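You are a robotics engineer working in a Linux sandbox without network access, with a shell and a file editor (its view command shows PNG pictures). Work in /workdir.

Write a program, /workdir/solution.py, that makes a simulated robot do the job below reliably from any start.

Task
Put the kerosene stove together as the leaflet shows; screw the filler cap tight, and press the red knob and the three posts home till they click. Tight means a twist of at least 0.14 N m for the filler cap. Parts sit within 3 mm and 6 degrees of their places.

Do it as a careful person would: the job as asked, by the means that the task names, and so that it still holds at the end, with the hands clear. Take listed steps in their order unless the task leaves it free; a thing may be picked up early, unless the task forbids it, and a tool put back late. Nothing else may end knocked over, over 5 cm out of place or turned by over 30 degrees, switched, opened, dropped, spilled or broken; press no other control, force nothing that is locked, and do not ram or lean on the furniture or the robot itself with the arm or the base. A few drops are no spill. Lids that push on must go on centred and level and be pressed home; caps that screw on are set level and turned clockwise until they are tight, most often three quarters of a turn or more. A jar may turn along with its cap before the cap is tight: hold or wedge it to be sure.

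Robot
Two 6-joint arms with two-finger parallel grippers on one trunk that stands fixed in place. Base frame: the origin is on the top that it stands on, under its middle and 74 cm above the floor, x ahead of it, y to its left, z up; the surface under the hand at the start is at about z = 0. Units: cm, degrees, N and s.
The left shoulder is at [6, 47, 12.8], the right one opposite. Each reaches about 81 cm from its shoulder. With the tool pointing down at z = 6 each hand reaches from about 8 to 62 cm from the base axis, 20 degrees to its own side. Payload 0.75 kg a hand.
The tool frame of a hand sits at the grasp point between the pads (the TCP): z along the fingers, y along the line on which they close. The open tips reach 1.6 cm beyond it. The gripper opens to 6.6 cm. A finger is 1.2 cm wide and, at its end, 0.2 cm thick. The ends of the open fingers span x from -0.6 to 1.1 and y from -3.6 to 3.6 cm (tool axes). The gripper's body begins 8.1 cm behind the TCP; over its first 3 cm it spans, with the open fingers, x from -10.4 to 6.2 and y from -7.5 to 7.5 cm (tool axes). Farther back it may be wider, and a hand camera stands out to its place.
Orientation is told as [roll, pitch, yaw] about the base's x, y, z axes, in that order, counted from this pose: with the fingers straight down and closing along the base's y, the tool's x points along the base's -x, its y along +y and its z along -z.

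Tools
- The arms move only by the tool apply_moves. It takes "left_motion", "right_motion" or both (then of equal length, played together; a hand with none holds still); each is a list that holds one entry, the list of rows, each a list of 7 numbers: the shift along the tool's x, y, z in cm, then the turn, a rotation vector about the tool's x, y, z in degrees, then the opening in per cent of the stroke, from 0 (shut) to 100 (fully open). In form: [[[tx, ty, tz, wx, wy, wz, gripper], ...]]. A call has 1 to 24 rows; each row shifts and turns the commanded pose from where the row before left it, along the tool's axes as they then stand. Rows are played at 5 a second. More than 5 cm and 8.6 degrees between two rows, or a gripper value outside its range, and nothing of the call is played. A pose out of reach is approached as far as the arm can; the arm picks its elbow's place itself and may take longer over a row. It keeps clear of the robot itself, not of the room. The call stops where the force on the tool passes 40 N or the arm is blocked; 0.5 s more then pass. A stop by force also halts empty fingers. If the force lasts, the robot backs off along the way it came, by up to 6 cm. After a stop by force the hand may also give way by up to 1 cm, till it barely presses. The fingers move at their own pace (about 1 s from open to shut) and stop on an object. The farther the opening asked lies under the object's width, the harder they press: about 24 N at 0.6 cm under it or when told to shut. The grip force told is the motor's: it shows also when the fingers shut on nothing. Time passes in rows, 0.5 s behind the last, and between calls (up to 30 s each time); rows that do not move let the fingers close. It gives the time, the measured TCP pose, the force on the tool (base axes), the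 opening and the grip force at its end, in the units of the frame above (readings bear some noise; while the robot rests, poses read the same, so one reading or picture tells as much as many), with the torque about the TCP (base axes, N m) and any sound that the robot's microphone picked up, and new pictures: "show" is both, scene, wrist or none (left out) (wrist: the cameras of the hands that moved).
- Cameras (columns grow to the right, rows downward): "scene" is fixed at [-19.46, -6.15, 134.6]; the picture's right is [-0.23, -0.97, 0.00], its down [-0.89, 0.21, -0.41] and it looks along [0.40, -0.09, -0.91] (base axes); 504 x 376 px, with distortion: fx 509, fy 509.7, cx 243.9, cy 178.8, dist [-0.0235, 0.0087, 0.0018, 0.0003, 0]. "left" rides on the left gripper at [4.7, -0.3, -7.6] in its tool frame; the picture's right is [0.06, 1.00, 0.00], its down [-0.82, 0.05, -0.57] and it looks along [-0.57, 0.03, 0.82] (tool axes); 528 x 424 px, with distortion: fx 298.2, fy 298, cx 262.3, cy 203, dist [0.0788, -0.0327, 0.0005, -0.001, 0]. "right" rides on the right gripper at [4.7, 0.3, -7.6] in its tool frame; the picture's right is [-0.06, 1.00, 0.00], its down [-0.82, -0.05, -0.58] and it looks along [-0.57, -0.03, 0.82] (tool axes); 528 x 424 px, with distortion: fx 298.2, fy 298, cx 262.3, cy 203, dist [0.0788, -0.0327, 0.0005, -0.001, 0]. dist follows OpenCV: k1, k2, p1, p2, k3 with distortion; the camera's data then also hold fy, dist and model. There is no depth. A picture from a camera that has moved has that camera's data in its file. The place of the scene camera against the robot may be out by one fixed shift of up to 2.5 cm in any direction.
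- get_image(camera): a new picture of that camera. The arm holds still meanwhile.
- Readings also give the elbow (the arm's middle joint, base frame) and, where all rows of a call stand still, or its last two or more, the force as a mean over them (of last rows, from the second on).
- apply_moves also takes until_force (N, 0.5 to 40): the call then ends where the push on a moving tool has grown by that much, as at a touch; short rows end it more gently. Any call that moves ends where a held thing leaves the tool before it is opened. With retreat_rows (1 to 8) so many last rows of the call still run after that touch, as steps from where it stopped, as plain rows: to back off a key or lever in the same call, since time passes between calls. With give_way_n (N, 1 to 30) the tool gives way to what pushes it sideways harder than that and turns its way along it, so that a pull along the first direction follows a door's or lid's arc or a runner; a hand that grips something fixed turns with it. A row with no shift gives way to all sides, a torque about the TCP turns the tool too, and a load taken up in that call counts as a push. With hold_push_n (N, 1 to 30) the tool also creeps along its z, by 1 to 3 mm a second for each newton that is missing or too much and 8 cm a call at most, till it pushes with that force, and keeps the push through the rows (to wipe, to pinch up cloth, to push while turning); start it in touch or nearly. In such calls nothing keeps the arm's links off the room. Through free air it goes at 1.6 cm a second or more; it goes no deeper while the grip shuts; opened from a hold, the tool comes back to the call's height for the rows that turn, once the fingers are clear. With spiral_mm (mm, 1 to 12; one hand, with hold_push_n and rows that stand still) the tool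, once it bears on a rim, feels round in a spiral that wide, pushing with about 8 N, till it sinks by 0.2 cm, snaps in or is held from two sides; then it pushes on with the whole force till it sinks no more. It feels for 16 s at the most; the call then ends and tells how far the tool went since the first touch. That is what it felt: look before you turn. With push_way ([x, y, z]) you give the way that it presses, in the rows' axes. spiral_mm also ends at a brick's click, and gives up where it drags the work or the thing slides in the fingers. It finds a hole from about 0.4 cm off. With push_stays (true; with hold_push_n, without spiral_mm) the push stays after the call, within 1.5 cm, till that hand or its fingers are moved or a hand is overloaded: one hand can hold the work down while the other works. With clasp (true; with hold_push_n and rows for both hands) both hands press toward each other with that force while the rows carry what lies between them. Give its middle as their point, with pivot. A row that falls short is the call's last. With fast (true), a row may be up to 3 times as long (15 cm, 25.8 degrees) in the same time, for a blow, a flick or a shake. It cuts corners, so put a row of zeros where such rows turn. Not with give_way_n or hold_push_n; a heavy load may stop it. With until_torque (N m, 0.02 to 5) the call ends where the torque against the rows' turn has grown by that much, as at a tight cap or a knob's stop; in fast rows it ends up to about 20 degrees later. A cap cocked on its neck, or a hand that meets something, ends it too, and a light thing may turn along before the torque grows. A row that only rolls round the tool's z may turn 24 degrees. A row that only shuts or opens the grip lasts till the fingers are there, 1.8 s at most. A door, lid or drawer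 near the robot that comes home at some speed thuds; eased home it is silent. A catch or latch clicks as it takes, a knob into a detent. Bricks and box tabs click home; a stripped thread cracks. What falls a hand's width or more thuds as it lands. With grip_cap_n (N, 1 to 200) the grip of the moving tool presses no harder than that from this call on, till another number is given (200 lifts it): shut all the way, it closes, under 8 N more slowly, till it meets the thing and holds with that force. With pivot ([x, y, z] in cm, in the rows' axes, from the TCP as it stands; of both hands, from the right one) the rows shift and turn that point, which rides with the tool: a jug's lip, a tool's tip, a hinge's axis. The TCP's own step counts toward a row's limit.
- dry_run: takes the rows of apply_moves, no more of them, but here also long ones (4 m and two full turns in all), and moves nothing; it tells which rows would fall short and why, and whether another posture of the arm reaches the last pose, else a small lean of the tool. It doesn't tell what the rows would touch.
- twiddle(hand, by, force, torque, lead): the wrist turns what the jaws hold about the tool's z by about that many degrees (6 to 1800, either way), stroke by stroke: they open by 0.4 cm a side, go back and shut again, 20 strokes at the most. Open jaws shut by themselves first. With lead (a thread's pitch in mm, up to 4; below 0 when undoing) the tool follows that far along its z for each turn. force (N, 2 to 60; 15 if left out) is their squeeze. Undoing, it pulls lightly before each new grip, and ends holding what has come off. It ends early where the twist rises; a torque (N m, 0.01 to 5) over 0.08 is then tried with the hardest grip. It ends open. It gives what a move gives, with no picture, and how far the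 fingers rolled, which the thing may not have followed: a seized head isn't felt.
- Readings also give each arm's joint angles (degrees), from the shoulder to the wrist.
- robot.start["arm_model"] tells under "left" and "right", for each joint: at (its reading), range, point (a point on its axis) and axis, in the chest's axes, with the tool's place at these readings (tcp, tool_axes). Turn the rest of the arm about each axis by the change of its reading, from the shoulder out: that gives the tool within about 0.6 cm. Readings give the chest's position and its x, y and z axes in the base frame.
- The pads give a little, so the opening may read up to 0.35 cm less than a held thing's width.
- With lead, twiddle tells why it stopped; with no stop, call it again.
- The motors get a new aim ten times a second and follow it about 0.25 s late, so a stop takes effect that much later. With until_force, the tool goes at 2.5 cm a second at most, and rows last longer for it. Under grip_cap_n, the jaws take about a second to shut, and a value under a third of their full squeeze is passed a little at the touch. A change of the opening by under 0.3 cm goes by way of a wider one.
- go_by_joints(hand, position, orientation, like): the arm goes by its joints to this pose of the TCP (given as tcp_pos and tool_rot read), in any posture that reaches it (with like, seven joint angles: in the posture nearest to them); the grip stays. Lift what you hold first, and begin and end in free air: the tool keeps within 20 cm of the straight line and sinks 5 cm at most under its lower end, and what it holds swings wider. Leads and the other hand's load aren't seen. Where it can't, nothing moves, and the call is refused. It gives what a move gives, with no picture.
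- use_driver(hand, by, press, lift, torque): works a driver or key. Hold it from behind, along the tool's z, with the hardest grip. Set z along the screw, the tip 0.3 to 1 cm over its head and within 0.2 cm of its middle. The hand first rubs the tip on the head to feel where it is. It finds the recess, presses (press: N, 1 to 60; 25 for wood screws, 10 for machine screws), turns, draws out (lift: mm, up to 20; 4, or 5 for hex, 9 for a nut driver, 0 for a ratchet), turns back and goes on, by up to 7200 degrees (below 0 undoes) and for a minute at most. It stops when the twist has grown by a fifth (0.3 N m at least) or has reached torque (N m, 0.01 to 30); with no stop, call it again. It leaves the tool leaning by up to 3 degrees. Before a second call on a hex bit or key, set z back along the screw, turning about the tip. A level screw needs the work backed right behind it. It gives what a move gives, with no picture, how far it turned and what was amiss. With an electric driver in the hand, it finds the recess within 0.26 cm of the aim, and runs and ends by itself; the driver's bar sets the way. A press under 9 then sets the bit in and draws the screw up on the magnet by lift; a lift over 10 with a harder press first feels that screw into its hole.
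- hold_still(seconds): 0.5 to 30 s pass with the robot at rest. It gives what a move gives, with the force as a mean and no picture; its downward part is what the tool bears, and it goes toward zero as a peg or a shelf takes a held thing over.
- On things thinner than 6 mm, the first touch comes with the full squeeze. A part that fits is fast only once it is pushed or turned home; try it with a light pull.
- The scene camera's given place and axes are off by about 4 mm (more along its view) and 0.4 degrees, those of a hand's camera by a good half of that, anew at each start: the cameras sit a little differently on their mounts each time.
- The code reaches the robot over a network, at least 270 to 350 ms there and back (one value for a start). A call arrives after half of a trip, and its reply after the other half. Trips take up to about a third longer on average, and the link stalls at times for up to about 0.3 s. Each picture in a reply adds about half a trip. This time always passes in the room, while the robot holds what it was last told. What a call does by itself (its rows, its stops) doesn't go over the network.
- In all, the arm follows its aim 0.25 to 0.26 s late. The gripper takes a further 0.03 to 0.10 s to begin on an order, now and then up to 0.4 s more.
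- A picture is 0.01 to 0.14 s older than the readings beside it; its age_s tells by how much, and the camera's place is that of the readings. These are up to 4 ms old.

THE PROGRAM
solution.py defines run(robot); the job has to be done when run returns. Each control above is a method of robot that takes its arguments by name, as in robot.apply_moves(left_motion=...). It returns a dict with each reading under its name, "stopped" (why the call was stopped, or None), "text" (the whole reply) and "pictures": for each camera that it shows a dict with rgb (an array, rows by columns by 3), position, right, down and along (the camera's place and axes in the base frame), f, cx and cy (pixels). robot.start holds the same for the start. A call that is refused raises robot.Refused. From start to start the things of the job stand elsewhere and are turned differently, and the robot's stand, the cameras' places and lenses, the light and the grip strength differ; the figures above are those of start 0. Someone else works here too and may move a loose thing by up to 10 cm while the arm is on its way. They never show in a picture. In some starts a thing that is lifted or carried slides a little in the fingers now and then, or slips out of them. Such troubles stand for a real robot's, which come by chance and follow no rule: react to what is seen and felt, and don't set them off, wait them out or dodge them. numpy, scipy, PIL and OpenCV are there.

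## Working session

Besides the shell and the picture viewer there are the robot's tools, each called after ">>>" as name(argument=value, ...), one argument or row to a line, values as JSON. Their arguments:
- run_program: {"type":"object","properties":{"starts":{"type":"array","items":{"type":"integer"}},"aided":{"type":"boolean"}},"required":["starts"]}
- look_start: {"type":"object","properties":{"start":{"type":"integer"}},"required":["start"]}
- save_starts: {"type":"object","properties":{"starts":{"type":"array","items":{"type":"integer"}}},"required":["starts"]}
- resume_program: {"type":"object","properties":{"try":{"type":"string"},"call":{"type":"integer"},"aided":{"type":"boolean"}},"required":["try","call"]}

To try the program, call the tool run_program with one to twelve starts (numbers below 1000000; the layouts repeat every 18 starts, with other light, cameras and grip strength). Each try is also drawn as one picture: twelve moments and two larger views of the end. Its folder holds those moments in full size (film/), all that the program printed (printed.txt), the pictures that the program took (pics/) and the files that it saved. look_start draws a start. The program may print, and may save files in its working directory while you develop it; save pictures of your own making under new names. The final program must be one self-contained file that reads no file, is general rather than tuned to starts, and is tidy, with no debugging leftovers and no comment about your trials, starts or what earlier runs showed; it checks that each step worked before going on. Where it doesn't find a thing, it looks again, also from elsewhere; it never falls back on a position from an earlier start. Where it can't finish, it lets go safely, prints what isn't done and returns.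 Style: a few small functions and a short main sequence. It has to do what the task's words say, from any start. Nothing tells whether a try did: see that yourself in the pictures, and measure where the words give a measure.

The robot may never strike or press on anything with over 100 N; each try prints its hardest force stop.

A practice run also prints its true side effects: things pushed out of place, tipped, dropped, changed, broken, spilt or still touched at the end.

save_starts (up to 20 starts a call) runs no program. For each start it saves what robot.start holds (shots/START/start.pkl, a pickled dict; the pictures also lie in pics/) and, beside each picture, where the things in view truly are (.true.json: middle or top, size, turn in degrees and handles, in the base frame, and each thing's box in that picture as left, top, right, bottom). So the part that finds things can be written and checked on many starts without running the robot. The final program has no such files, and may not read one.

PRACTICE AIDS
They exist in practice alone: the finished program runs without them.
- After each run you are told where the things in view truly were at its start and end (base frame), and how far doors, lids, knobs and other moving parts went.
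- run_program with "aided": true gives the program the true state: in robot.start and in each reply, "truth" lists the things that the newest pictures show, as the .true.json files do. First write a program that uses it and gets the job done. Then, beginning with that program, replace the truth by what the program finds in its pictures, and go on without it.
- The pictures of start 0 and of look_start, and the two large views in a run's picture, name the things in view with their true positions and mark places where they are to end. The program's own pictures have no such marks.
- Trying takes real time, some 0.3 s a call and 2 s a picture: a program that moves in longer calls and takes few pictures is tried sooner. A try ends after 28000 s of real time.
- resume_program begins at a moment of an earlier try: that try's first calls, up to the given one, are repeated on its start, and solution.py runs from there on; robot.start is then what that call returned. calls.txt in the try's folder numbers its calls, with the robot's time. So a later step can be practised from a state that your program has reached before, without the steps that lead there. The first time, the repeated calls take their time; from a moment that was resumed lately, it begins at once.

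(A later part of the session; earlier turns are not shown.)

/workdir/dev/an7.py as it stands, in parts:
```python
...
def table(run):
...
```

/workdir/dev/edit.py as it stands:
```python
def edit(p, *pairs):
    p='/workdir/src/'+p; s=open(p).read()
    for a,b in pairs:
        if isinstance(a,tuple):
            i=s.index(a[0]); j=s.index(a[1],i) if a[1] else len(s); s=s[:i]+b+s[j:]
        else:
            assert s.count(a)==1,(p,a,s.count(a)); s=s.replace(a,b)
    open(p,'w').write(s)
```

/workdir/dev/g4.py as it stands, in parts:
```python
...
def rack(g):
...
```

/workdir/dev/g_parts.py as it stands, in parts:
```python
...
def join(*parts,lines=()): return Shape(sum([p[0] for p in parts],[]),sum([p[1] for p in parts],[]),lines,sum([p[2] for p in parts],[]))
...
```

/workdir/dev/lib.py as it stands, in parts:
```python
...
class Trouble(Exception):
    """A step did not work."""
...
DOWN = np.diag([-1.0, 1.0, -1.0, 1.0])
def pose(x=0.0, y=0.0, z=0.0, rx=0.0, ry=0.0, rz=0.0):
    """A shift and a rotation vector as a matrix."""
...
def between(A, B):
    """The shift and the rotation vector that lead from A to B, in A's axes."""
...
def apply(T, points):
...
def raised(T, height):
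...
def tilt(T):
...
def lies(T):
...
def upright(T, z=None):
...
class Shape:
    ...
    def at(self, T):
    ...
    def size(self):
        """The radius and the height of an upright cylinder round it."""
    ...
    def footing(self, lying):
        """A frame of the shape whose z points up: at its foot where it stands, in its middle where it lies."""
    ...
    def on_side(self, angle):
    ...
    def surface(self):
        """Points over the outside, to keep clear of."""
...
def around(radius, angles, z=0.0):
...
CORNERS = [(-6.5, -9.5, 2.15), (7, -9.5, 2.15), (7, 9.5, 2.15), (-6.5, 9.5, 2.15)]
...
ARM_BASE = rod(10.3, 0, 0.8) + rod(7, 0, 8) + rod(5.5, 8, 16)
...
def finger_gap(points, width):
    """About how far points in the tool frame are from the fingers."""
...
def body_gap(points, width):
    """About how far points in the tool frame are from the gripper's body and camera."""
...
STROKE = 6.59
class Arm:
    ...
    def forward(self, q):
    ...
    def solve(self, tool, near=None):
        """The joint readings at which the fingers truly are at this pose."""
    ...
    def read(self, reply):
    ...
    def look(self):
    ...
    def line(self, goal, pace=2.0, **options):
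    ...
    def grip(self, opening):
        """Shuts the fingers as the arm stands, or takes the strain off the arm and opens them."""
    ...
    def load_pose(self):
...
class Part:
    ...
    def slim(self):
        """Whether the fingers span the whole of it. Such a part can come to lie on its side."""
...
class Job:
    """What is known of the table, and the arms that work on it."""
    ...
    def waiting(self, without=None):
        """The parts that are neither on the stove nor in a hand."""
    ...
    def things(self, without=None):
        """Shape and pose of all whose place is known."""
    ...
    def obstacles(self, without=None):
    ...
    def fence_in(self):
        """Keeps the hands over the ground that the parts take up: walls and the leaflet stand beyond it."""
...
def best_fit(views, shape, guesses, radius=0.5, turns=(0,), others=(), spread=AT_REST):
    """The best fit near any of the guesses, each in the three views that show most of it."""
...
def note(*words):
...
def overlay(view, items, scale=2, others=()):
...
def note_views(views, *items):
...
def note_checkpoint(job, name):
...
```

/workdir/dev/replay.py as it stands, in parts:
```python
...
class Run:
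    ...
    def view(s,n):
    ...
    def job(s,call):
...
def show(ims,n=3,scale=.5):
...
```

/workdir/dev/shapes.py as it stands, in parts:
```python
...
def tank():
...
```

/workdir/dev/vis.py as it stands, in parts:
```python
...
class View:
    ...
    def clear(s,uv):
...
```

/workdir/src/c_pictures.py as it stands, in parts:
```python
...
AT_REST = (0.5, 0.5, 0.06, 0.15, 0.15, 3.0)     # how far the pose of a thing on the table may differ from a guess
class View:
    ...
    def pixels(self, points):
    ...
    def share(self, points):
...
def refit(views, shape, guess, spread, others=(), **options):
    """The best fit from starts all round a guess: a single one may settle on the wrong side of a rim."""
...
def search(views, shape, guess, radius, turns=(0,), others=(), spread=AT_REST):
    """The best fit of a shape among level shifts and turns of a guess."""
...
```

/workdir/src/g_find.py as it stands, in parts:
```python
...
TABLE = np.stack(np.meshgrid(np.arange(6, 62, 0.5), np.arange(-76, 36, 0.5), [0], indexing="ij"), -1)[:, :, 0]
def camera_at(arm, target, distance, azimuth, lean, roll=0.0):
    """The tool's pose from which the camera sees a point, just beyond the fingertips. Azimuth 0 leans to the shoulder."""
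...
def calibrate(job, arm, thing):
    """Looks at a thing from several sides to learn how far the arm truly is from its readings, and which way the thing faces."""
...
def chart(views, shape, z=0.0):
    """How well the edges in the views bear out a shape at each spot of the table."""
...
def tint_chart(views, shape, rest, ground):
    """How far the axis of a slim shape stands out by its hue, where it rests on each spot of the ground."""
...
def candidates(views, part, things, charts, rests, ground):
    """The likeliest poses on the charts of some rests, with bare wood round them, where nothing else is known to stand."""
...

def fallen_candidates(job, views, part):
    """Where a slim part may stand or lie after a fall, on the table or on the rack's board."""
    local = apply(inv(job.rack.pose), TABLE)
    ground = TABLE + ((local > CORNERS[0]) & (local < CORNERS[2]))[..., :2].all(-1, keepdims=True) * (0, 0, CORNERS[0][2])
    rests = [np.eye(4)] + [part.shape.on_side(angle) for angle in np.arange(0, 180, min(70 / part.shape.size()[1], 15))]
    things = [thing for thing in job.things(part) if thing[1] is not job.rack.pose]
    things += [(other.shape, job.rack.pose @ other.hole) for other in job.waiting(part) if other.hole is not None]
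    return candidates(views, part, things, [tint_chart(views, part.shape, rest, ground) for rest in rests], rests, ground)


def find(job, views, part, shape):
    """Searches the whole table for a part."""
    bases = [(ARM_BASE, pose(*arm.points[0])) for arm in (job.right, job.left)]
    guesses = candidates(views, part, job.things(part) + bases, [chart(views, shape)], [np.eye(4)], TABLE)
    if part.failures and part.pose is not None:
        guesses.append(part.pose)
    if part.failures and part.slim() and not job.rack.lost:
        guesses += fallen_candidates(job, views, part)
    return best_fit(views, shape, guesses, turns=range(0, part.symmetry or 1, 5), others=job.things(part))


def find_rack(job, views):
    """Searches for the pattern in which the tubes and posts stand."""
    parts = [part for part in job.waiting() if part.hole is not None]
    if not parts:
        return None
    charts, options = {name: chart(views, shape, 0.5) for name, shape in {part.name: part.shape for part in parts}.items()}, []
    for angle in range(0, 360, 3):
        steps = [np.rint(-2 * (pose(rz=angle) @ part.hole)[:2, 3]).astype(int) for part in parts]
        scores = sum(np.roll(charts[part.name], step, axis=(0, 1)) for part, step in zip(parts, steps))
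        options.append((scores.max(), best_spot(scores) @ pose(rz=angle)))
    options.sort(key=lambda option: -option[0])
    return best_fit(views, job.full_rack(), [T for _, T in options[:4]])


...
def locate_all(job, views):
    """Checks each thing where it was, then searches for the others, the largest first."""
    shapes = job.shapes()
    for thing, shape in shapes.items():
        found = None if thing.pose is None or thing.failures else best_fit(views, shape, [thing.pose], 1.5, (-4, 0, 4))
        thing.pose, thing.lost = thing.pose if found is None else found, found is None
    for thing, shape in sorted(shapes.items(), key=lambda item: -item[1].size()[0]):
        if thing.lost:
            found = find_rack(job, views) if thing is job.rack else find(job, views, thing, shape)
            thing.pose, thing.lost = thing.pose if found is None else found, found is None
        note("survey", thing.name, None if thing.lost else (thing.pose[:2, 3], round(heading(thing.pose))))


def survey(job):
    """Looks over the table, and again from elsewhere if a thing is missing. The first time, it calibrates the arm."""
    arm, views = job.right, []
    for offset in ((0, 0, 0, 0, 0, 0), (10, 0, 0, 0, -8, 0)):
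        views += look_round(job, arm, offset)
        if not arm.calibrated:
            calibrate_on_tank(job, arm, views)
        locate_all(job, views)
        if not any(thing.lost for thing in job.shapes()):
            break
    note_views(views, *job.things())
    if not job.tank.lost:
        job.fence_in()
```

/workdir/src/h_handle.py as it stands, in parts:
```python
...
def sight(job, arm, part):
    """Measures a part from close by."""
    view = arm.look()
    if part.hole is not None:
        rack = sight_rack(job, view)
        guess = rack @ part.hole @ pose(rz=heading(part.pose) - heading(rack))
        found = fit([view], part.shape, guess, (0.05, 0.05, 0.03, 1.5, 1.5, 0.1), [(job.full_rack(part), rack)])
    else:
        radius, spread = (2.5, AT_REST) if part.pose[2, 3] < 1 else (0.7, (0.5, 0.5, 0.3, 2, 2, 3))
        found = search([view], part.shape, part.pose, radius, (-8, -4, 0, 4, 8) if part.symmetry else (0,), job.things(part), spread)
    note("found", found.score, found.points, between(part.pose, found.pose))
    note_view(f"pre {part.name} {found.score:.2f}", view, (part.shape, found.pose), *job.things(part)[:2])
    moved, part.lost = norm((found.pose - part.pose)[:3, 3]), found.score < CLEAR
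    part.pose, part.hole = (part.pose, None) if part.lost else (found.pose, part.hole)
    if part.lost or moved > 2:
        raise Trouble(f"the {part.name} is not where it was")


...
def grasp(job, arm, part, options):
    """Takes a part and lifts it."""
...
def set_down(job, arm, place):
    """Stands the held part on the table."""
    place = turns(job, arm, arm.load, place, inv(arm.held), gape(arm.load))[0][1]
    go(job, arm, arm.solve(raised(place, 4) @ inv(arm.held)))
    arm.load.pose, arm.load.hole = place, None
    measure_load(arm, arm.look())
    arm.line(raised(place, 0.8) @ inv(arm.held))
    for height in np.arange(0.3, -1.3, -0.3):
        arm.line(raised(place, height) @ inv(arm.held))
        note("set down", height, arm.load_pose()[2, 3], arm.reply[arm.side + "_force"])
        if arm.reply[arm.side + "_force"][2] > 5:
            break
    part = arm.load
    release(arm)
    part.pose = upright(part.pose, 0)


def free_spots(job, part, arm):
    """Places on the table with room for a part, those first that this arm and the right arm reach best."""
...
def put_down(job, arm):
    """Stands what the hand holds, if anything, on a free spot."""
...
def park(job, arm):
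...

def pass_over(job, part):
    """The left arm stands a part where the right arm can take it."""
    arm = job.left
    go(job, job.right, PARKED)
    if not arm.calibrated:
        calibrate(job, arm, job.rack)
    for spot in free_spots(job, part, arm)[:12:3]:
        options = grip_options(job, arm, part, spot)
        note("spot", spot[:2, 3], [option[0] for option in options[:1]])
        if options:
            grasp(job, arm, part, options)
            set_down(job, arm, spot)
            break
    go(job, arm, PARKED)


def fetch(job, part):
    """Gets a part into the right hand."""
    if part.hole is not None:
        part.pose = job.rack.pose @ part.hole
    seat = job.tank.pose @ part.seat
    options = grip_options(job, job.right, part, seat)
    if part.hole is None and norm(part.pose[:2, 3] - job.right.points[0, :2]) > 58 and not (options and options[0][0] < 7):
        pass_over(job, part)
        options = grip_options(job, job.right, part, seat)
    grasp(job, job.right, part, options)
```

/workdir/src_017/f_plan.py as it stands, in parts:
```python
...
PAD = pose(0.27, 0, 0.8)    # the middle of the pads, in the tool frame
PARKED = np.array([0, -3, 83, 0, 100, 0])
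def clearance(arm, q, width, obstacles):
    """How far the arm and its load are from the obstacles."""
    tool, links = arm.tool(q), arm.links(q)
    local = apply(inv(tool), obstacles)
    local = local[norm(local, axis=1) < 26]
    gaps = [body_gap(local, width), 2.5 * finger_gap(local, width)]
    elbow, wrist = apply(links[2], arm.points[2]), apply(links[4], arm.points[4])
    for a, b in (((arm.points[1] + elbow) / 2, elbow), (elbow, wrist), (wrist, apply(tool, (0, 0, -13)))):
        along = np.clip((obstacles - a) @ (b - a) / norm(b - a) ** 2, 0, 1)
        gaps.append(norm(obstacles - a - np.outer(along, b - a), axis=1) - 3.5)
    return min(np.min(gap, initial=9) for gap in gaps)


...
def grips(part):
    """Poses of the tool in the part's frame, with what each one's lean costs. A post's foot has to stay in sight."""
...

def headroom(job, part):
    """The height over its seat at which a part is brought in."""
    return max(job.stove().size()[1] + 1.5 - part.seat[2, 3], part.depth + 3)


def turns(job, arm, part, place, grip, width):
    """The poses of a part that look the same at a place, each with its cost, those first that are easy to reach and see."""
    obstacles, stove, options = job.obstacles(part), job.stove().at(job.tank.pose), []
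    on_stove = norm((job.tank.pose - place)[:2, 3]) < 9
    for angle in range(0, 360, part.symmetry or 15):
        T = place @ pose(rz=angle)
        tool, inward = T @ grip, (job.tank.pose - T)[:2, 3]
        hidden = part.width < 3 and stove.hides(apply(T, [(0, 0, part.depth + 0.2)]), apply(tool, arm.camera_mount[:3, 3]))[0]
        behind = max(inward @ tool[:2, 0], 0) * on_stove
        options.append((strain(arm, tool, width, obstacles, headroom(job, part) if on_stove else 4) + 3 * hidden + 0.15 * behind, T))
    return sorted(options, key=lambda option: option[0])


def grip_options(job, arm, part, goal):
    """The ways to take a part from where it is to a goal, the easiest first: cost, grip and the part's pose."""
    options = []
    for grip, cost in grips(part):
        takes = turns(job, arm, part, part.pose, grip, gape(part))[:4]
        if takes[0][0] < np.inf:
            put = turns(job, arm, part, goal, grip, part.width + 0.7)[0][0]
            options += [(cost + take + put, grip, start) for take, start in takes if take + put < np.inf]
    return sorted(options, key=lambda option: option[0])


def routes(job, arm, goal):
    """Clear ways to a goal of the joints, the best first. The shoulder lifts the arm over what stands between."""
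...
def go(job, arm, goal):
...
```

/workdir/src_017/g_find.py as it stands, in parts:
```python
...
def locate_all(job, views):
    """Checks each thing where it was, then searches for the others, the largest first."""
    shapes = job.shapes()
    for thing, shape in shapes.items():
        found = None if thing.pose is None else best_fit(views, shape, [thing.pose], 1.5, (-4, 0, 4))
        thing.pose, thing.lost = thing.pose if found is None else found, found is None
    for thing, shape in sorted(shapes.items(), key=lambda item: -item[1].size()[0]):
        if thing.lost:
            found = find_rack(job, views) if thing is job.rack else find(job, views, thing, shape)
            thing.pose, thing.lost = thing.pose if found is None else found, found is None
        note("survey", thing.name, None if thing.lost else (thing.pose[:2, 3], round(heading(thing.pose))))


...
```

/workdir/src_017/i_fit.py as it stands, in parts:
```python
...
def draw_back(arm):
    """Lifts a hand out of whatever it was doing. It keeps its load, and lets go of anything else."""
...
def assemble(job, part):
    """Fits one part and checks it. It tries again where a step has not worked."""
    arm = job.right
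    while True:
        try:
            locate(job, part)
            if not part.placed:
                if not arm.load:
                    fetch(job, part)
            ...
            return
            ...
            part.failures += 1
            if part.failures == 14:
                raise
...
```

```bash
cd /workdir; cat > dev/t26.py <<'EOF'
import sys; sys.path.insert(0,'/workdir/dev')
from replay import *
rng=np.random.default_rng(0); ims=[]
rec=[]
lib.note=lambda *a: rec.append(f"{a[1]:.2f}/{a[2]:.3f} {a[3].round(1)} {a[4]}")
for name in ('019_start0','019_start2','019_start4','019_start6'):
    r=Run(name); groups={}
    for n,e in r.views.items():
        if e['view'].startswith('about'): groups.setdefault(max(c for c in (int(os.path.basename(f)[:-4]) for f in glob.glob(r.dir+'/cp/*.pkl')) if c<e['call']),[]).append(n)
    for cp,ns in groups.items():
        views=[r.view(n) for n in ns][:3]; nm=r.views[ns[0]]['view'].split()[1]; job=r.job(views[0].call)
        if nm not in ('knob','cap','tube','post'): continue
        part=[p for p in job.parts if p.name==nm and p.hole is None][-1]; sh=part.shape
        T={(round(t['centre'][0]/2),round(t['centre'][1]/2)):t for v in views for t in v.reply['truth'] if nm in t['name'] and abs(t['centre'][2]-3.1)>.1 and abs(t['centre'][2]-7.15)>.12}
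        for t in T.values():
            c=np.array(t['centre']); 
            if sum(v.share(c[None])>0 for v in views)<2: continue
            z=2.15 if 2.5<c[2]<5 else 0; at=pose(*(c[:2]+(-.4,.4)+rng.normal(0,.4,2)),z); rec.clear(); a=rng.uniform(0,360)
            F=best_fit(views,sh,[at,at@sh.on_side(a),at@sh.on_side(a+180)],2,range(-90,90,5),job.things(part))
            print(name[-1],nm,c,t['tilt'],t['yaw'],' | '.join(rec))
            if F is not None and t['tilt']>60:
                v=max(views,key=lambda v:v.share(apply(F,sh.surface()))); im=overlay(v,[(sh,F)]); u,w=(np.array([528,424])-v.pixels(c))*2
                ims.append(cv2.getRectSubPix(im,(300,300),(float(u),float(w))))
show(ims,6,.8)
EOF
python3 dev/t26.py
```

```text
0 tube [18.2  2.6  4.8] 0 80.0 0.51/0.041 [16.9  3.4  2.1] 0 | 0.34/0.040 [16.   3.7  2.7] -60 | 0.28/0.040 [18.8  4.7  2.7] -136
0 tube [23.8 -0.4  2.8] 90 169.0 0.16/0.001 [24.6  1.8  2.2] -60 | 0.53/0.151 [23.   0.1  2.8] -101 | 0.48/0.139 [23.   0.3  2.7] 78
0 tube [18.1  2.5  4.8] 0 80.0 0.53/0.185 [17.3  2.8  2.2] -55 | 0.28/0.051 [16.6  4.5  2.7] -105 | 0.21/0.043 [20.4  1.2  2.7] -19
0 tube [26.   8.9  2.8] 90 57.0 0.14/-0.001 [26.3 10.3  2.1] 30 | 0.33/0.081 [26.4  8.9  2.7] -44 | 0.43/0.097 [24.4  9.9  2.8] 147
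0 tube [23.8 -0.4  2.8] 90 169.0 0.24/0.041 [23.1  1.5  2.2] 15 | 0.53/0.152 [23.   0.   2.7] -101 | 0.26/0.060 [22.8  1.   2.7] 63
0 tube [24.6 13.3  4.8] 0 78.0 0.55/0.140 [23.5 13.8  2.2] -70 | 0.25/0.038 [25.3 14.6  2.7] -150 | 0.25/0.037 [21.8 15.8  2.7] -15
0 tube [18.2  2.4  4.8] 0 80.0 0.55/0.167 [17.3  2.7  2.1] 25 | 0.16/0.031 [15.8  2.4  2.7] 5 | 0.16/0.023 [19.1  3.8  2.7] -160
0 tube [26.   8.9  2.8] 90 58.0 0.18/-0.014 [26.6  7.2  2.2] -50 | 0.23/0.004 [25.   8.8  2.7] -52 | 0.51/0.100 [25.   9.4  2.7] -33
0 tube [23.8 -0.5  2.8] 90 169.0 0.26/0.043 [23.1  0.5  2.2] 40 | 0.16/0.024 [21.7  1.9  2.7] -41 | 0.51/0.139 [23.  -0.   2.7] -100
0 post [29.4 -2.7  6.7] 0 49.0 0.48/0.105 [28.6 -2.  -0. ] 85 | 0.22/0.047 [29.  -0.5  0.6] -85 | 0.21/0.036 [29.  -0.4  0.6] 95
0 post [34.2 -0.5  0.6] 90 26.0 0.21/0.013 [33.3  0.6 -0. ] 5 | 0.40/0.127 [33.5  0.5  0.6] 118 | 0.50/0.143 [33.3  0.2  0.6] -63
0 post [29.4 -2.7  6.7] 0 49.0 0.47/0.104 [28.6 -2.1 -0. ] 20 | 0.22/0.030 [28.6 -0.   0.6] 72 | 0.18/0.033 [28.2 -1.9  0.6] -106
2 tube [15.2 -3.3  2.8] 90 126.0 0.12/-0.001 [12.8 -2.3  2.2] 5 | 0.29/0.026 [12.6 -2.4  2.7] -44 | 0.26/0.032 [12.5 -2.4  2.7] 137
2 tube [25.9 -1.1  2.8] 90 -140.0 0.17/0.012 [27.3 -3.3  2.2] -65 | 0.25/0.043 [25.9 -1.6  2.7] 141 | 0.48/0.094 [26.  -1.5  2.8] -54
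2 tube [15.2 -3.3  2.8] 90 126.0 0.36/0.046 [13.4 -0.6  2.2] 70 | 0.28/0.050 [14.8 -3.3  2.7] -134 | 0.31/0.046 [17.  -1.1  2.7] -79
2 post [ 33.9 -10.8   0.6] 90 -128.0 0.14/0.003 [31.8 -8.1 -0. ] 80 | 0.32/0.090 [35.4 -9.3  0.6] -80 | 0.41/0.147 [ 33.3 -11.1   0.6] -39
2 post [ 20.5 -14.    0.6] 90 -46.0 0.12/-0.002 [ 18.9 -15.   -0. ] -20 | 0.43/0.140 [ 20.1 -14.2   0.6] -137 | 0.38/0.115 [ 20.8 -13.5   0.6] 43
2 post [ 33.9 -10.8   0.6] 90 -128.0 0.14/-0.006 [ 35.1 -12.2   0. ] 35 | 0.40/0.155 [ 33.6 -11.    0.6] -42 | 0.35/0.069 [34.8 -8.   0.6] -84
4 tube [19.6 -4.3  2.8] 90 16.0 0.21/0.029 [20.8 -5.7  2.1] 10 | 0.47/0.117 [18.9 -3.7  2.7] 107 | 0.50/0.121 [19.  -4.   2.7] -74
4 tube [26.1 -0.9  0.6] 90 121.0 0.17/0.014 [25.4  1.3  0. ] -75 | 0.53/0.106 [25.5 -0.7  0.6] 32 | 0.21/0.024 [23.9 -1.9  0.6] 164
4 tube [19.6 -4.4  2.8] 90 16.0 0.19/0.020 [18.2 -4.5  2.1] -50 | 0.37/0.102 [18.7 -3.4  2.7] 110 | 0.52/0.156 [19.  -4.1  2.7] -74
4 tube [23.8 27.9  0.6] 90 115.0 0.19/0.024 [24.  29.5 -0. ] -70 | 0.29/0.056 [22.2 27.4  0.6] 177 | 0.31/0.035 [22.7 27.1  0.6] 56
4 tube [26.1 -0.9  0.6] 90 121.0 0.15/0.014 [25.5  1.4 -0. ] 45 | 0.19/0.024 [24.7 -0.3  0.6] 171 | 0.54/0.122 [25.5 -0.6  0.6] 31
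4 tube [23.5  9.4  4.8] 0 74.0 0.45/0.102 [22.7  9.7  2.2] -5 | 0.20/0.022 [20.4 10.   2.7] -2 | 0.22/0.029 [24.2 12.1  2.7] -136
4 tube [23.8 27.9  0.6] 90 115.0 0.20/0.011 [23.6 29.4 -0. ] -10 | 0.21/0.016 [23.6 27.3  0.6] 89 | 0.27/0.030 [23.7 27.1  0.6] 85
4 tube [26.1 -0.9  0.6] 90 121.0 0.20/0.016 [23.9 -1.7  0. ] -10 | 0.55/0.146 [25.5 -0.6  0.6] 31 | 0.20/0.023 [24.2 -1.7  0.6] 178
4 post [36.2 -7.7  0.6] 90 -109.0 0.19/0.014 [35.5 -8.6  0. ] -5 | 0.33/0.092 [35.5 -7.7  0.6] -27 | 0.22/0.032 [34.5 -6.8  0.6] 177
4 post [32.9 -2.8  0.6] 90 -136.0 0.18/-0.001 [31.3 -0.3 -0. ] -45 | 0.40/0.159 [32.5 -2.2  0.6] -44 | 0.36/0.105 [32.4 -2.1  0.6] 136
6 knob [ 25.3 -45.8   1.3] 88 -173.0 0.31/0.111 [ 25.1 -45.7   0. ] 35 | 0.62/0.231 [ 25.1 -45.4   1.3] -80 | 0.59/0.212 [ 25.2 -45.4   1.3] 100
6 cap [ 20.9 -25.9   0.9] 0 47.0 0.60/0.258 [ 20.6 -25.6  -0. ] 0 | 0.25/0.050 [ 20.6 -25.6   1.4] -77 | 0.24/0.053 [ 20.2 -25.1   1.4] -8
6 tube [24.4 -8.7  2.8] 90 -177.0 0.21/0.014 [22.3 -5.5  2.2] 70 | 0.52/0.141 [23.9 -8.3  2.8] 92 | 0.51/0.145 [23.9 -8.3  2.8] 94
6 tube [21.8 -2.9  4.8] 0 94.0 0.52/0.129 [21.4 -2.6  2.2] -60 | 0.25/0.033 [20.2 -1.4  2.8] -41 | 0.29/0.035 [21.6 -1.9  2.7] 84
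6 tube [24.4 -8.7  2.8] 90 -177.0 0.29/0.002 [26.4 -6.   2.1] -20 | 0.37/0.081 [23.9 -8.6  2.7] -86 | 0.49/0.131 [23.9 -8.4  2.8] 94
6 tube [21.8 -2.9  4.8] 0 94.0 0.55/0.150 [21.3 -2.7  2.2] -85 | 0.18/0.003 [19.8 -3.8  2.7] 168 | 0.27/0.051 [19.5 -1.3  2.7] -31
6 tube [24.4 -8.7  2.8] 90 -177.0 0.21/0.018 [23.8 -7.9  2.1] -85 | 0.54/0.154 [23.9 -8.4  2.8] 93 | 0.40/0.098 [24.  -8.7  2.8] -88
6 post [ 35.6 -16.5   0.6] 90 49.0 0.19/0.002 [ 35.5 -13.8   0. ] -75 | 0.63/0.229 [ 35.3 -16.2   0.6] -40 | 0.59/0.165 [ 34.5 -15.5   0.6] 140
```

View /workdir/v/a.png

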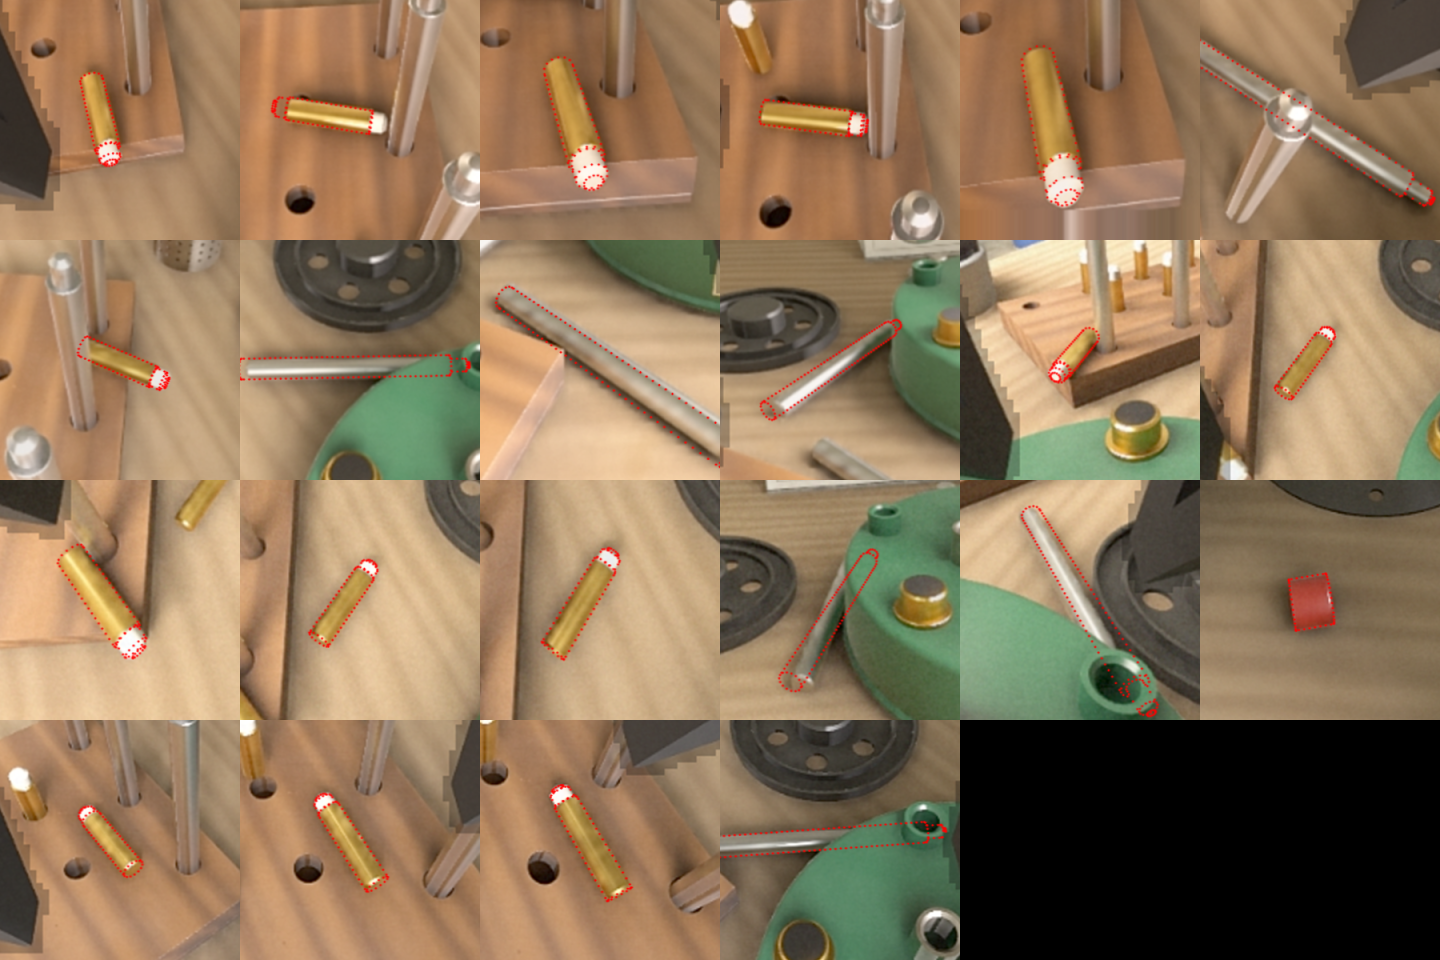

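```bash
cd /workdir; python3 - <<'EOF'
import sys; sys.path.insert(0,'dev')
from edit import edit
edit('f_plan.py',
('''    gaps = [body_gap(local, width), 2.5 * finger_gap(local, width)]
''','''    gaps = [body_gap(local, width), 2.5 * finger_gap(local, width), apply(tool, [(6.4, 0, -7.2), (-10.4, 0, -8.1)])[:, 2]]
'''),
('"""How far the arm and its load are from the obstacles."""','"""How far the arm is from the obstacles, and the gripper\'s body from the table."""'),
('''def headroom(''','''def side_grips(part):
    """The same for a part that lies on its side. The fingertips have to stay above the table."""
    radius, top = part.shape.size()
    for lean, flip in product(range(60, 121, 10), (0, 180)):
        tool = pose(z=max(top / 2, 1.2), ry=-lean) @ DOWN @ pose(z=min(radius - 1.1, 0), rz=flip) @ inv(PAD)
        yield tool, ((lean - 80) / 20) ** 2


def headroom('''),
('for angle in range(0, 360, part.symmetry or 15):','for angle in (0,) if lies(place) else range(0, 360, part.symmetry or 15):'),
('for grip, cost in grips(part):','for grip, cost in side_grips(part) if lies(part.pose) else grips(part):'),
)
edit('g_find.py',
(('def fallen_candidates(','def find_rack('),'''def find(job, views, part, shape):
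    """Searches the whole table for a part that stands upright."""
    bases = [(ARM_BASE, pose(*arm.points[0])) for arm in (job.right, job.left)]
    guesses = candidates(views, part, job.things(part) + bases, [chart(views, shape)], [np.eye(4)], TABLE)
    return best_fit(views, shape, guesses, turns=range(0, part.symmetry or 1, 5), others=job.things(part))


'''),
('found = None if thing.pose is None or thing.failures else best_fit','found = None if thing.pose is None else best_fit'),
('''    if not job.tank.lost:
        job.fence_in()
''','''    if not job.tank.lost:
        job.fence_in()
    return views


def fallen_candidates(job, views, part):
    """Where a slim part may stand or lie after a fall, on the table or on the rack's board."""
    local = apply(inv(job.rack.pose), TABLE)
    ground = TABLE + ((local > CORNERS[0]) & (local < CORNERS[2]))[..., :2].all(-1, keepdims=True) * (0, 0, CORNERS[0][2])
    rests = [np.eye(4)] + [part.shape.on_side(angle) for angle in np.arange(0, 180, min(70 / part.shape.size()[1], 15))]
    nearness = 1 / (1 + (norm(TABLE - part.pose[:3, 3], axis=2) / 60) ** 2)
    things = [thing for thing in job.things(part) if thing[1] is not job.rack.pose]
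    things += [(other.shape, job.rack.pose @ other.hole) for other in job.waiting(part) if other.hole is not None]
    return candidates(views, part, things, [nearness * tint_chart(views, part.shape, rest, ground) for rest in rests], rests, ground)


def examine(job, part, guess):
    """Looks at a place from several sides. Returns how a slim part stands or lies there, if it does."""
    arm, shape, (radius, top), views = job.right, part.shape, part.shape.size(), []
    foot = raised(guess @ shape.footing(True), -radius) if lies(guess) else guess
    for azimuth, lean in ((0, 0), (-60, 20), (60, 20), (0, 25)):
        with suppress(Trouble):
            go(job, arm, arm.solve(camera_at(arm, foot[:3, 3], 24, azimuth, lean)))
            views.append(arm.look())
    guesses = [foot, foot @ shape.on_side(0), foot @ shape.on_side(180)] if views else []
    found = best_fit(views, shape, guesses, 2, np.linspace(-180, 180, 19) / top, job.things(part))
    if found is not None and lies(found):
        found = best_fit(views, shape, [found, found @ pose(z=top, rx=180)], 0.6, others=job.things(part))
    note_views(views, (shape, guess if found is None else found))
    return found


def seek_fallen(job, views, part):
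    """Finds a slim part that has been handled, and so may have fallen over."""
    for guess in ([] if part.lost else [part.pose]) + fallen_candidates(job, views, part):
        found = examine(job, part, guess)
        part.pose, part.lost = part.pose if found is None else found, found is None
        note("examined", guess[:3, 3], lies(guess), None if part.lost else (part.pose[:3, 3], lies(part.pose)))
        if not part.lost:
            return
'''))
edit('h_handle.py',
(('        radius, spread = (2.5, AT_REST)','    note("found"'),'''        aloft = part.pose[2, 3] > 1 and not lies(part.pose)
        radius, spread = (0.7, (0.5, 0.5, 0.3, 2, 2, 3)) if aloft else (2.5, AT_REST)
        angles = (-8, -4, 0, 4, 8) if part.symmetry or lies(part.pose) else (0,)
        guess = search([view], part.shape, part.pose, radius, angles, job.things(part), spread).pose
        found = refit([view], part.shape, guess, spread, job.things(part), pivot=part.shape.footing(lies(guess)))
'''),
('"""Stands the held part on the table."""','"""Lowers the held part till something bears it, and lets go."""'),
('part.pose = upright(part.pose, 0)\n','part.pose = pose(*(part.pose - place)[:2, 3]) @ place\n'),
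(('def pass_over(','def fetch('),'''def move(job, arm, part, places):
    """Puts a part on the first of some places that an arm can bring it to. Returns whether there was one."""
    for place in places:
        options = grip_options(job, arm, part, place)
        note("place", place[:3, 3], [option[0] for option in options[:1]])
        if options:
            grasp(job, arm, part, options)
            set_down(job, arm, place)
            return True
    return False


def pass_over(job, part):
    """The left arm stands a part where the right arm can take it."""
    go(job, job.right, PARKED)
    if not job.left.calibrated:
        calibrate(job, job.left, job.rack)
    move(job, job.left, part, free_spots(job, part, job.left)[:12:3])
    go(job, job.left, PARKED)


def stand_up(job, part):
    """Stands up a part that lies on its side, a short one on the tank. If it lies awkwardly, it is first laid elsewhere."""
    arm, spots = job.right, free_spots(job, part, job.right)[:24:3]
    on_tank = [job.tank.pose @ place for place in around(8.1, (270, 210, 0, 90), 5)]
    stands = on_tank if part.shape.size()[1] < 6 else spots
    if not move(job, arm, part, stands):
        if not (move(job, arm, part, [spot @ part.shape.on_side(30) for spot in spots]) and move(job, arm, part, stands)):
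            raise Trouble(f"the {part.name} lies where the fingers cannot take it")


'''),
('''    seat = job.tank.pose @ part.seat
    options''','''    if lies(part.pose):
        stand_up(job, part)
    seat = job.tank.pose @ part.seat
    options'''))
edit('i_fit.py',
('''        survey(job)
    for thing in needed:''','''        views = survey(job)
        if part in needed and part.failures and part.slim() and part.pose is not None and job.rack.pose is not None:
            seek_fallen(job, views, part)
    for thing in needed:'''))
EOF
cat > dev/x10.py <<'EOF'

# deliberate drops in the real program: the first carry of chosen parts ends with the fingers opening in mid-air
_bring_over = bring_over; _DROPS = {}
def bring_over(job, arm):
    part = arm.load; k = job.parts.index(part)
    if k in _DROPS and abs(arm.load_pose()[2, 2]) > 0.9:
        row, spin = _DROPS.pop(k)
        seat = turns(job, arm, part, job.tank.pose @ part.seat, inv(arm.held), part.width + 0.7)[0][1]
        if spin:
            arm.line(raised(arm.load_pose(), 1) @ pose(z=1) @ inv(pose(*(inv(arm.held))[:3, 3] * 0)) @ pose(z=-1) @ inv(arm.held) @ PAD @ pose(ry=spin) @ inv(PAD))
            arm.grip(part.width + 1.5)
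        else:
            path = routes(job, arm, arm.solve(raised(seat, headroom(job, part)) @ inv(arm.held)))[0][:row + 1]
            poses = [arm.command] + [arm.forward(q - arm.sag) for q in path]
            rows = [[*between(a, b).tolist(), 0 if i < row - 2 else min(100, 100 * (part.width + 0.8) / STROKE)] for i, (a, b) in enumerate(zip(poses, poses[1:]))]
            arm.read(arm.robot.apply_moves(**{arm.side + '_motion': [rows]})); arm.command = poses[-1]; arm.opening = part.width + 0.8
        note('DROP', part.name, row, arm.load_pose()[:3, 3]); arm.load = None
        raise Trouble('dropped on purpose')
    _bring_over(job, arm)

def note_truth(arm, part, look=False):
    note('truth', [(t['name'], *t['centre'], t['tilt'], t['yaw']) for t in arm.reply.get('truth') or [] if part.name in t['name']])

def run(robot):
    job = Job(robot); park(job, job.left); survey(job)
    rng = np.random.default_rng(int(abs(robot.start['right_force'][1]) * 100))
    for k in PLAN:
        part = job.parts[k]; _DROPS[k] = (int(rng.integers(4, 10)), -55 if k < 2 else 0)
        note_checkpoint(job, part.name)
        try:
            if k == 1: part.name = 'cap '
            assemble(job, part); note('DONE', part.name, part.failures)
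        except Trouble as trouble:
            note('GAVE UP', part.name, trouble); draw_back(job.right); put_down(job, job.right)
PLAN = (0, 1, 2, 4, 13)
EOF
sed -i 's/            arm.line(raised(arm.load_pose(), 1) @ .*/            arm.line(raised(arm.tool(), 0.5) @ PAD @ pose(ry=spin) @ inv(PAD))/' dev/x10.py
sed -i 's/if part.failures == 14:/if part.failures == ATTEMPTS:/; s/^PITCH = 0.18 .*/&\nATTEMPTS = 14   # for each part/' src/i_fit.py; echo "ATTEMPTS = 6" >> dev/x10.py
python3 - <<'EOF'
import sys; sys.path.insert(0,'/workdir/dev')
import numpy as np
EOF
python3 build.py dev/x10.py; python3 - <<'EOF'
import sys; sys.path.insert(0,'/workdir/dev')
from replay import *
# which sign of the spin leans the camera side down, and offline planning of stand-ups
T=DOWN@pose(ry=-55); print('tool x',T[:3,0].round(2))
r=Run('026_start6'); job=r.job(1); arm=job.right
for k,c,a in ((0,(25.1,-45.4,0),-80),(0,(25.1,-45.4,0),100),(0,(25.1,-45.4,0),10),(0,(25.1,-45.4,0),190),(2,(23.9,-8.4,2.15),94),(2,(10.1,-15,0),10),(13,(35.3,-16.2,0),-40),(13,(20.6,-1.8,2.15),49)):
    part=job.parts[k]; part.pose=pose(*c)@part.shape.on_side(a); part.lost=False
    spots=free_spots(job,part,arm)[:24:3]; st=[job.tank.pose@p for p in around(8.1,(270,210,0,90),5)] if k<13 else spots
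    f=lambda o:(round(float(o[0][0]),1),round(180-tilt(o[0][1]))) if o else None
    print(part.name,c,a,[f(grip_options(job,arm,part,p)) for p in st],'lay',[f(grip_options(job,arm,part,s@part.shape.on_side(30))) for s in spots[:3]],spots[0][:2,3]); part.pose=None; part.lost=True
EOF
```

```text
tool x [-0.57  0.   -0.82]
knob (25.1, -45.4, 0) -80 [(7.5, 80), (12.2, 60), (10.5, 60), (16.7, 60)] lay [(1.8, 90), (1.4, 90), (1.6, 90)] [ 24. -44.]
knob (25.1, -45.4, 0) 100 [(7.5, 80), (12.5, 70), (10.2, 70), None] lay [(1.9, 90), (1.6, 90), (1.8, 90)] [ 24. -44.]
knob (25.1, -45.4, 0) 10 [(4.8, 70), (8.3, 70), (6.1, 70), (7.7, 60)] lay [(1.3, 80), (0.9, 90), (1.1, 90)] [ 24. -44.]
knob (25.1, -45.4, 0) 190 [(24.3, 80), (30.3, 60), (28.7, 60), (34.8, 60)] lay [(5.1, 80), (1.9, 90), (3.4, 90)] [ 24. -44.]
tube (23.9, -8.4, 2.15) 94 [None, None, None, None] lay [None, (10.6, 120), (24.3, 120)] [ 24. -44.]
tube (10.1, -15, 0) 10 [(3.6, 70), (3.9, 70), (3.0, 70), (3.5, 70)] lay [(1.5, 90), (1.0, 90), (1.3, 90)] [ 24. -44.]
post (35.3, -16.2, 0) -40 [None, None, None, None, None, None, None, None] lay [None, None, None] [ 24. -44.]
post (20.6, -1.8, 2.15) 49 [(9.8, 70), (7.4, 80), (8.0, 80), (7.8, 80), (9.3, 80), (8.4, 80), (8.4, 80), (10.8, 70)] lay [(5.4, 90), (4.9, 90), (5.1, 90)] [ 24. -44.]
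```

```bash
cd /workdir; python3 - <<'EOF'
import sys; sys.path.insert(0,'dev')
from edit import edit
edit('h_handle.py',
('def move(job, arm, part, places):','def move(job, arm, part, places, limit=np.inf):'),
('that an arm can bring it to. Returns','that an arm can bring it to, under a cost. Returns'),
('''        if options:
            grasp''','''        if options and options[0][0] < limit:
            grasp'''),
('    if not move(job, arm, part, stands):','    if not move(job, arm, part, stands, 12):'))
EOF
sed -i "s/-55 if k < 2/60 if k < 2/; s/if part.name in t\['name'\]\])/if part.name.strip() in t['name']])/" dev/x10.py; python3 build.py dev/x10.py; python3 -c "import solution"
```

```text
(no output)
```

>>> run_program(
  starts=[0,2,4,6],
  aided=true,
)

```text
start 0: the program ran to its end; ended at 1173 s after 612 calls; force stops 1, the hardest at 56 N; side effects: none; picture: runs/028_start0/film.png
truly, at the start (base frame, cm): stove tank middle [33.0, -18.0, 4.3], turned -90.0 degrees; wick tube middle [22.1, 17.0, 3.1], turned 70.0 degrees; wick tube middle [20.4, 12.3, 3.1], turned 70.0 degrees; wick tube middle [18.7, 7.6, 3.1], turned 70.0 degrees; wick tube middle [17.0, 2.9, 3.1], turned 70.0 degrees; wick tube middle [24.6, 10.8, 3.1], turned 70.0 degrees; wick tube middle [22.9, 6.1, 3.1], turned 70.0 degrees; burner plate middle [48.1, 1.1, 1.0], turned -87.0 degrees; narrow sleeve middle [45.3, 14.3, 3.6], turned 121.0 degrees; wide sleeve middle [40.2, -58.4, 3.6], turned 91.0 degrees; heat shield middle [25.8, -55.5, 3.0], turned 92.0 degrees; flame spreader middle [51.9, -18.4, 1.2], turned 93.0 degrees; pot ring middle [42.7, -40.0, 1.2], turned -84.0 degrees; steel post middle [30.5, 12.4, 7.2], turned 70.0 degrees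; steel post middle [28.5, 6.7, 7.2], turned 70.0 degrees; steel post middle [26.5, 1.1, 7.2], turned 70.0 degrees
truly, at the end (base frame, cm): stove tank middle [33.0, -18.0, 4.3], turned -90.0 degrees; wick tube middle [22.0, 16.9, 3.1], turned 71.0 degrees; wick tube middle [20.3, 12.1, 3.1], turned 71.0 degrees; wick tube middle [18.7, 7.4, 3.1], turned 71.0 degrees; wick tube middle [35.9, -16.3, 7.6], turned 41.0 degrees; wick tube middle [24.6, 10.6, 3.1], turned 71.0 degrees; wick tube middle [30.1, -16.3, 7.6], turned -117.0 degrees; burner plate middle [48.1, 1.1, 1.0], turned -87.0 degrees; narrow sleeve middle [45.3, 14.3, 3.6], turned 121.0 degrees; wide sleeve middle [40.2, -58.4, 3.6], turned 91.0 degrees; heat shield middle [25.8, -55.5, 3.0], turned 92.0 degrees; flame spreader middle [51.9, -18.4, 1.2], turned 93.0 degrees; pot ring middle [42.7, -40.0, 1.2], turned -84.0 degrees; steel post middle [30.5, 12.3, 7.2], turned 71.0 degrees; steel post middle [28.5, 6.6, 7.2], turned 71.0 degrees; steel post middle [37.1, -11.0, 11.7], turned 9.0 degrees

start 2: the program ran to its end; ended at 1526 s after 727 calls; force stops 1, the hardest at 61 N; side effects: none; picture: runs/028_start2/film.png
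truly, at the start (base frame, cm): stove tank middle [32.2, -23.6, 4.3], turned -89.0 degrees; wick tube middle [18.5, 8.5, 3.1], turned 60.0 degrees; wick tube middle [15.9, 4.2, 3.1], turned 60.0 degrees; wick tube middle [13.4, -0.1, 3.1], turned 60.0 degrees; wick tube middle [10.9, -4.4, 3.1], turned 60.0 degrees; wick tube middle [19.8, 1.9, 3.1], turned 60.0 degrees; wick tube middle [17.3, -2.4, 3.1], turned 60.0 degrees; burner plate middle [40.1, -3.9, 1.0], turned -91.0 degrees; narrow sleeve middle [35.1, 7.4, 3.6], turned 88.0 degrees; wide sleeve middle [53.5, -62.9, 3.6], turned 108.0 degrees; heat shield middle [20.8, -59.2, 3.0], turned 93.0 degrees; flame spreader middle [47.4, -20.0, 1.2], turned 95.0 degrees; pot ring middle [39.5, -45.0, 1.2], turned -90.0 degrees; steel post middle [25.9, 2.4, 7.2], turned 60.0 degrees; steel post middle [22.9, -2.8, 7.2], turned 60.0 degrees; steel post middle [19.8, -8.0, 7.2], turned 60.0 degrees
truly, at the end (base frame, cm): stove tank middle [32.2, -23.6, 4.3], turned -89.0 degrees; wick tube middle [35.1, -21.8, 7.6], turned 8.0 degrees; wick tube middle [15.9, 4.2, 3.1], turned 60.0 degrees; wick tube middle [13.4, -0.1, 3.1], turned 60.0 degrees; wick tube middle [13.3, -7.4, 2.8], turned 13.0 degrees; wick tube middle [19.8, 1.9, 3.1], turned 60.0 degrees; wick tube middle [18.4, 1.2, 2.8], turned -4.0 degrees; burner plate middle [40.1, -3.9, 1.0], turned -91.0 degrees; narrow sleeve middle [35.1, 7.4, 3.6], turned 88.0 degrees; wide sleeve middle [53.5, -62.9, 3.6], turned 108.0 degrees; heat shield middle [20.8, -59.2, 3.0], turned 93.0 degrees; flame spreader middle [47.4, -20.0, 1.2], turned 95.0 degrees; pot ring middle [39.5, -45.0, 1.2], turned -90.0 degrees; steel post middle [25.9, 2.4, 7.2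], turned 60.0 degrees; steel post middle [22.9, -2.7, 7.2], turned 60.0 degrees; steel post middle [38.7, -11.8, 0.6], turned 91.0 degrees

start 4: the program ran to its end; ended at 1460 s after 756 calls; force stops 2, the hardest at 50 N; side effects: none; picture: runs/028_start4/film.png
truly, at the start (base frame, cm): stove tank middle [33.0, -18.0, 4.3], turned -90.0 degrees; burner plate middle [39.6, 0.9, 1.0], turned -89.0 degrees; narrow sleeve middle [39.7, 13.3, 3.6], turned 83.0 degrees; wide sleeve middle [43.5, -58.7, 3.6], turned 79.0 degrees; heat shield middle [27.3, -56.7, 3.0], turned 99.0 degrees; flame spreader middle [48.4, -22.3, 1.2], turned 82.0 degrees; pot ring middle [38.7, -39.4, 1.2], turned -90.0 degrees; steel post middle [25.3, 8.9, 7.2], turned 65.0 degrees; steel post middle [22.8, 3.5, 7.2], turned 65.0 degrees; steel post middle [20.2, -1.9, 7.2], turned 65.0 degrees; filler cap middle [18.6, -24.0, 0.9], turned 65.0 degrees; wick knob middle [24.0, -31.4, 1.0], turned 110.0 degrees; cinnamon cup middle [40.7, 47.5, 2.0], turned 90.0 degrees; coriander cup middle [32.3, 47.2, 2.0], turned 90.0 degrees; cardamom cup middle [32.7, 39.2, 2.0], turned 90.0 degrees; cup lid middle [41.0, 39.3, 0.6], turned 90.0 degrees
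truly, at the end (base frame, cm): stove tank middle [33.6, -17.0, 4.3], turned -91.0 degrees; wick tube middle [29.2, -5.1, 0.6], turned -103.0 degrees; burner plate middle [39.6, 0.9, 1.0], turned -89.0 degrees; narrow sleeve middle [39.7, 13.3, 3.6], turned 83.0 degrees; wide sleeve middle [43.5, -58.7, 3.6], turned 79.0 degrees; heat shield middle [27.3, -56.7, 3.0], turned 99.0 degrees; flame spreader middle [48.4, -22.3, 1.2], turned 82.0 degrees; pot ring middle [38.7, -39.4, 1.2], turned -90.0 degrees; steel post middle [25.9, 9.8, 7.1], turned 76.0 degrees; steel post middle [23.4, 4.3, 7.1], turned 73.0 degrees; steel post middle [21.7, -1.4, 7.1], turned 99.0 degrees; filler cap middle [18.4, -30.1, 0.9], turned 147.0 degrees; wick knob middle [29.6, -23.8, 6.4], turned 124.0 degrees; cinnamon cup middle [40.7, 47.5, 2.0], turned 90.0 degrees; coriander cup middle [32.3, 47.2, 2.0], turned 90.0 degrees; cardamom cup middle [32.7, 39.2, 2.0], turned 90.0 degrees

start 6: the program ran to its end; ended at 2005 s after 984 calls; force stops 1, the hardest at 45 N; side effects: none; picture: runs/028_start6/film.png
truly, at the start (base frame, cm): stove tank middle [33.0, -28.0, 4.3], turned -90.0 degrees; wick tube middle [17.7, -9.1, 3.1], turned 93.0 degrees; wick tube middle [18.0, -14.1, 3.1], turned 93.0 degrees; wick tube middle [21.9, -3.9, 3.1], turned 93.0 degrees; wick tube middle [22.2, -8.9, 3.1], turned 93.0 degrees; burner plate middle [42.1, -9.7, 1.0], turned -83.0 degrees; narrow sleeve middle [34.9, 6.4, 3.6], turned 82.0 degrees; wide sleeve middle [36.7, -67.1, 3.6], turned 83.0 degrees; heat shield middle [20.7, -63.9, 3.0], turned 90.0 degrees; flame spreader middle [48.7, -25.8, 1.2], turned 88.0 degrees; pot ring middle [40.9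, -49.7, 1.2], turned -91.0 degrees; steel post middle [26.7, -0.2, 7.2], turned 93.0 degrees; steel post middle [27.1, -6.1, 7.2], turned 93.0 degrees; steel post middle [27.4, -12.1, 7.2], turned 93.0 degrees; filler cap middle [14.6, -35.6, 0.9], turned 62.0 degrees; wick knob middle [23.5, -51.6, 1.0], turned 110.0 degrees
truly, at the end (base frame, cm): stove tank middle [33.0, -28.0, 4.3], turned -90.0 degrees; wick tube middle [17.2, 0.8, 3.1], turned 93.0 degrees; wick tube middle [17.4, -4.2, 3.1], turned 93.0 degrees; wick tube middle [17.7, -9.2, 3.1], turned 93.0 degrees; wick tube middle [19.0, -14.3, 4.8], turned 86.0 degrees; wick tube middle [21.9, -3.9, 3.1], turned 93.0 degrees; burner plate middle [42.1, -9.7, 1.0], turned -83.0 degrees; narrow sleeve middle [34.9, 6.4, 3.6], turned 82.0 degrees; wide sleeve middle [36.7, -67.1, 3.6], turned 83.0 degrees; heat shield middle [20.7, -63.9, 3.0], turned 90.0 degrees; flame spreader middle [48.7, -25.8, 1.2], turned 88.0 degrees; pot ring middle [40.9, -49.7, 1.2], turned -91.0 degrees; steel post middle [26.7, -0.2, 7.2], turned 93.0 degrees; steel post middle [27.1, -6.2, 7.2], turned 93.0 degrees; steel post middle [19.5, -16.6, 2.6], turned 168.0 degrees; filler cap middle [29.1, -21.1, 6.8], turned 19.0 degrees
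```

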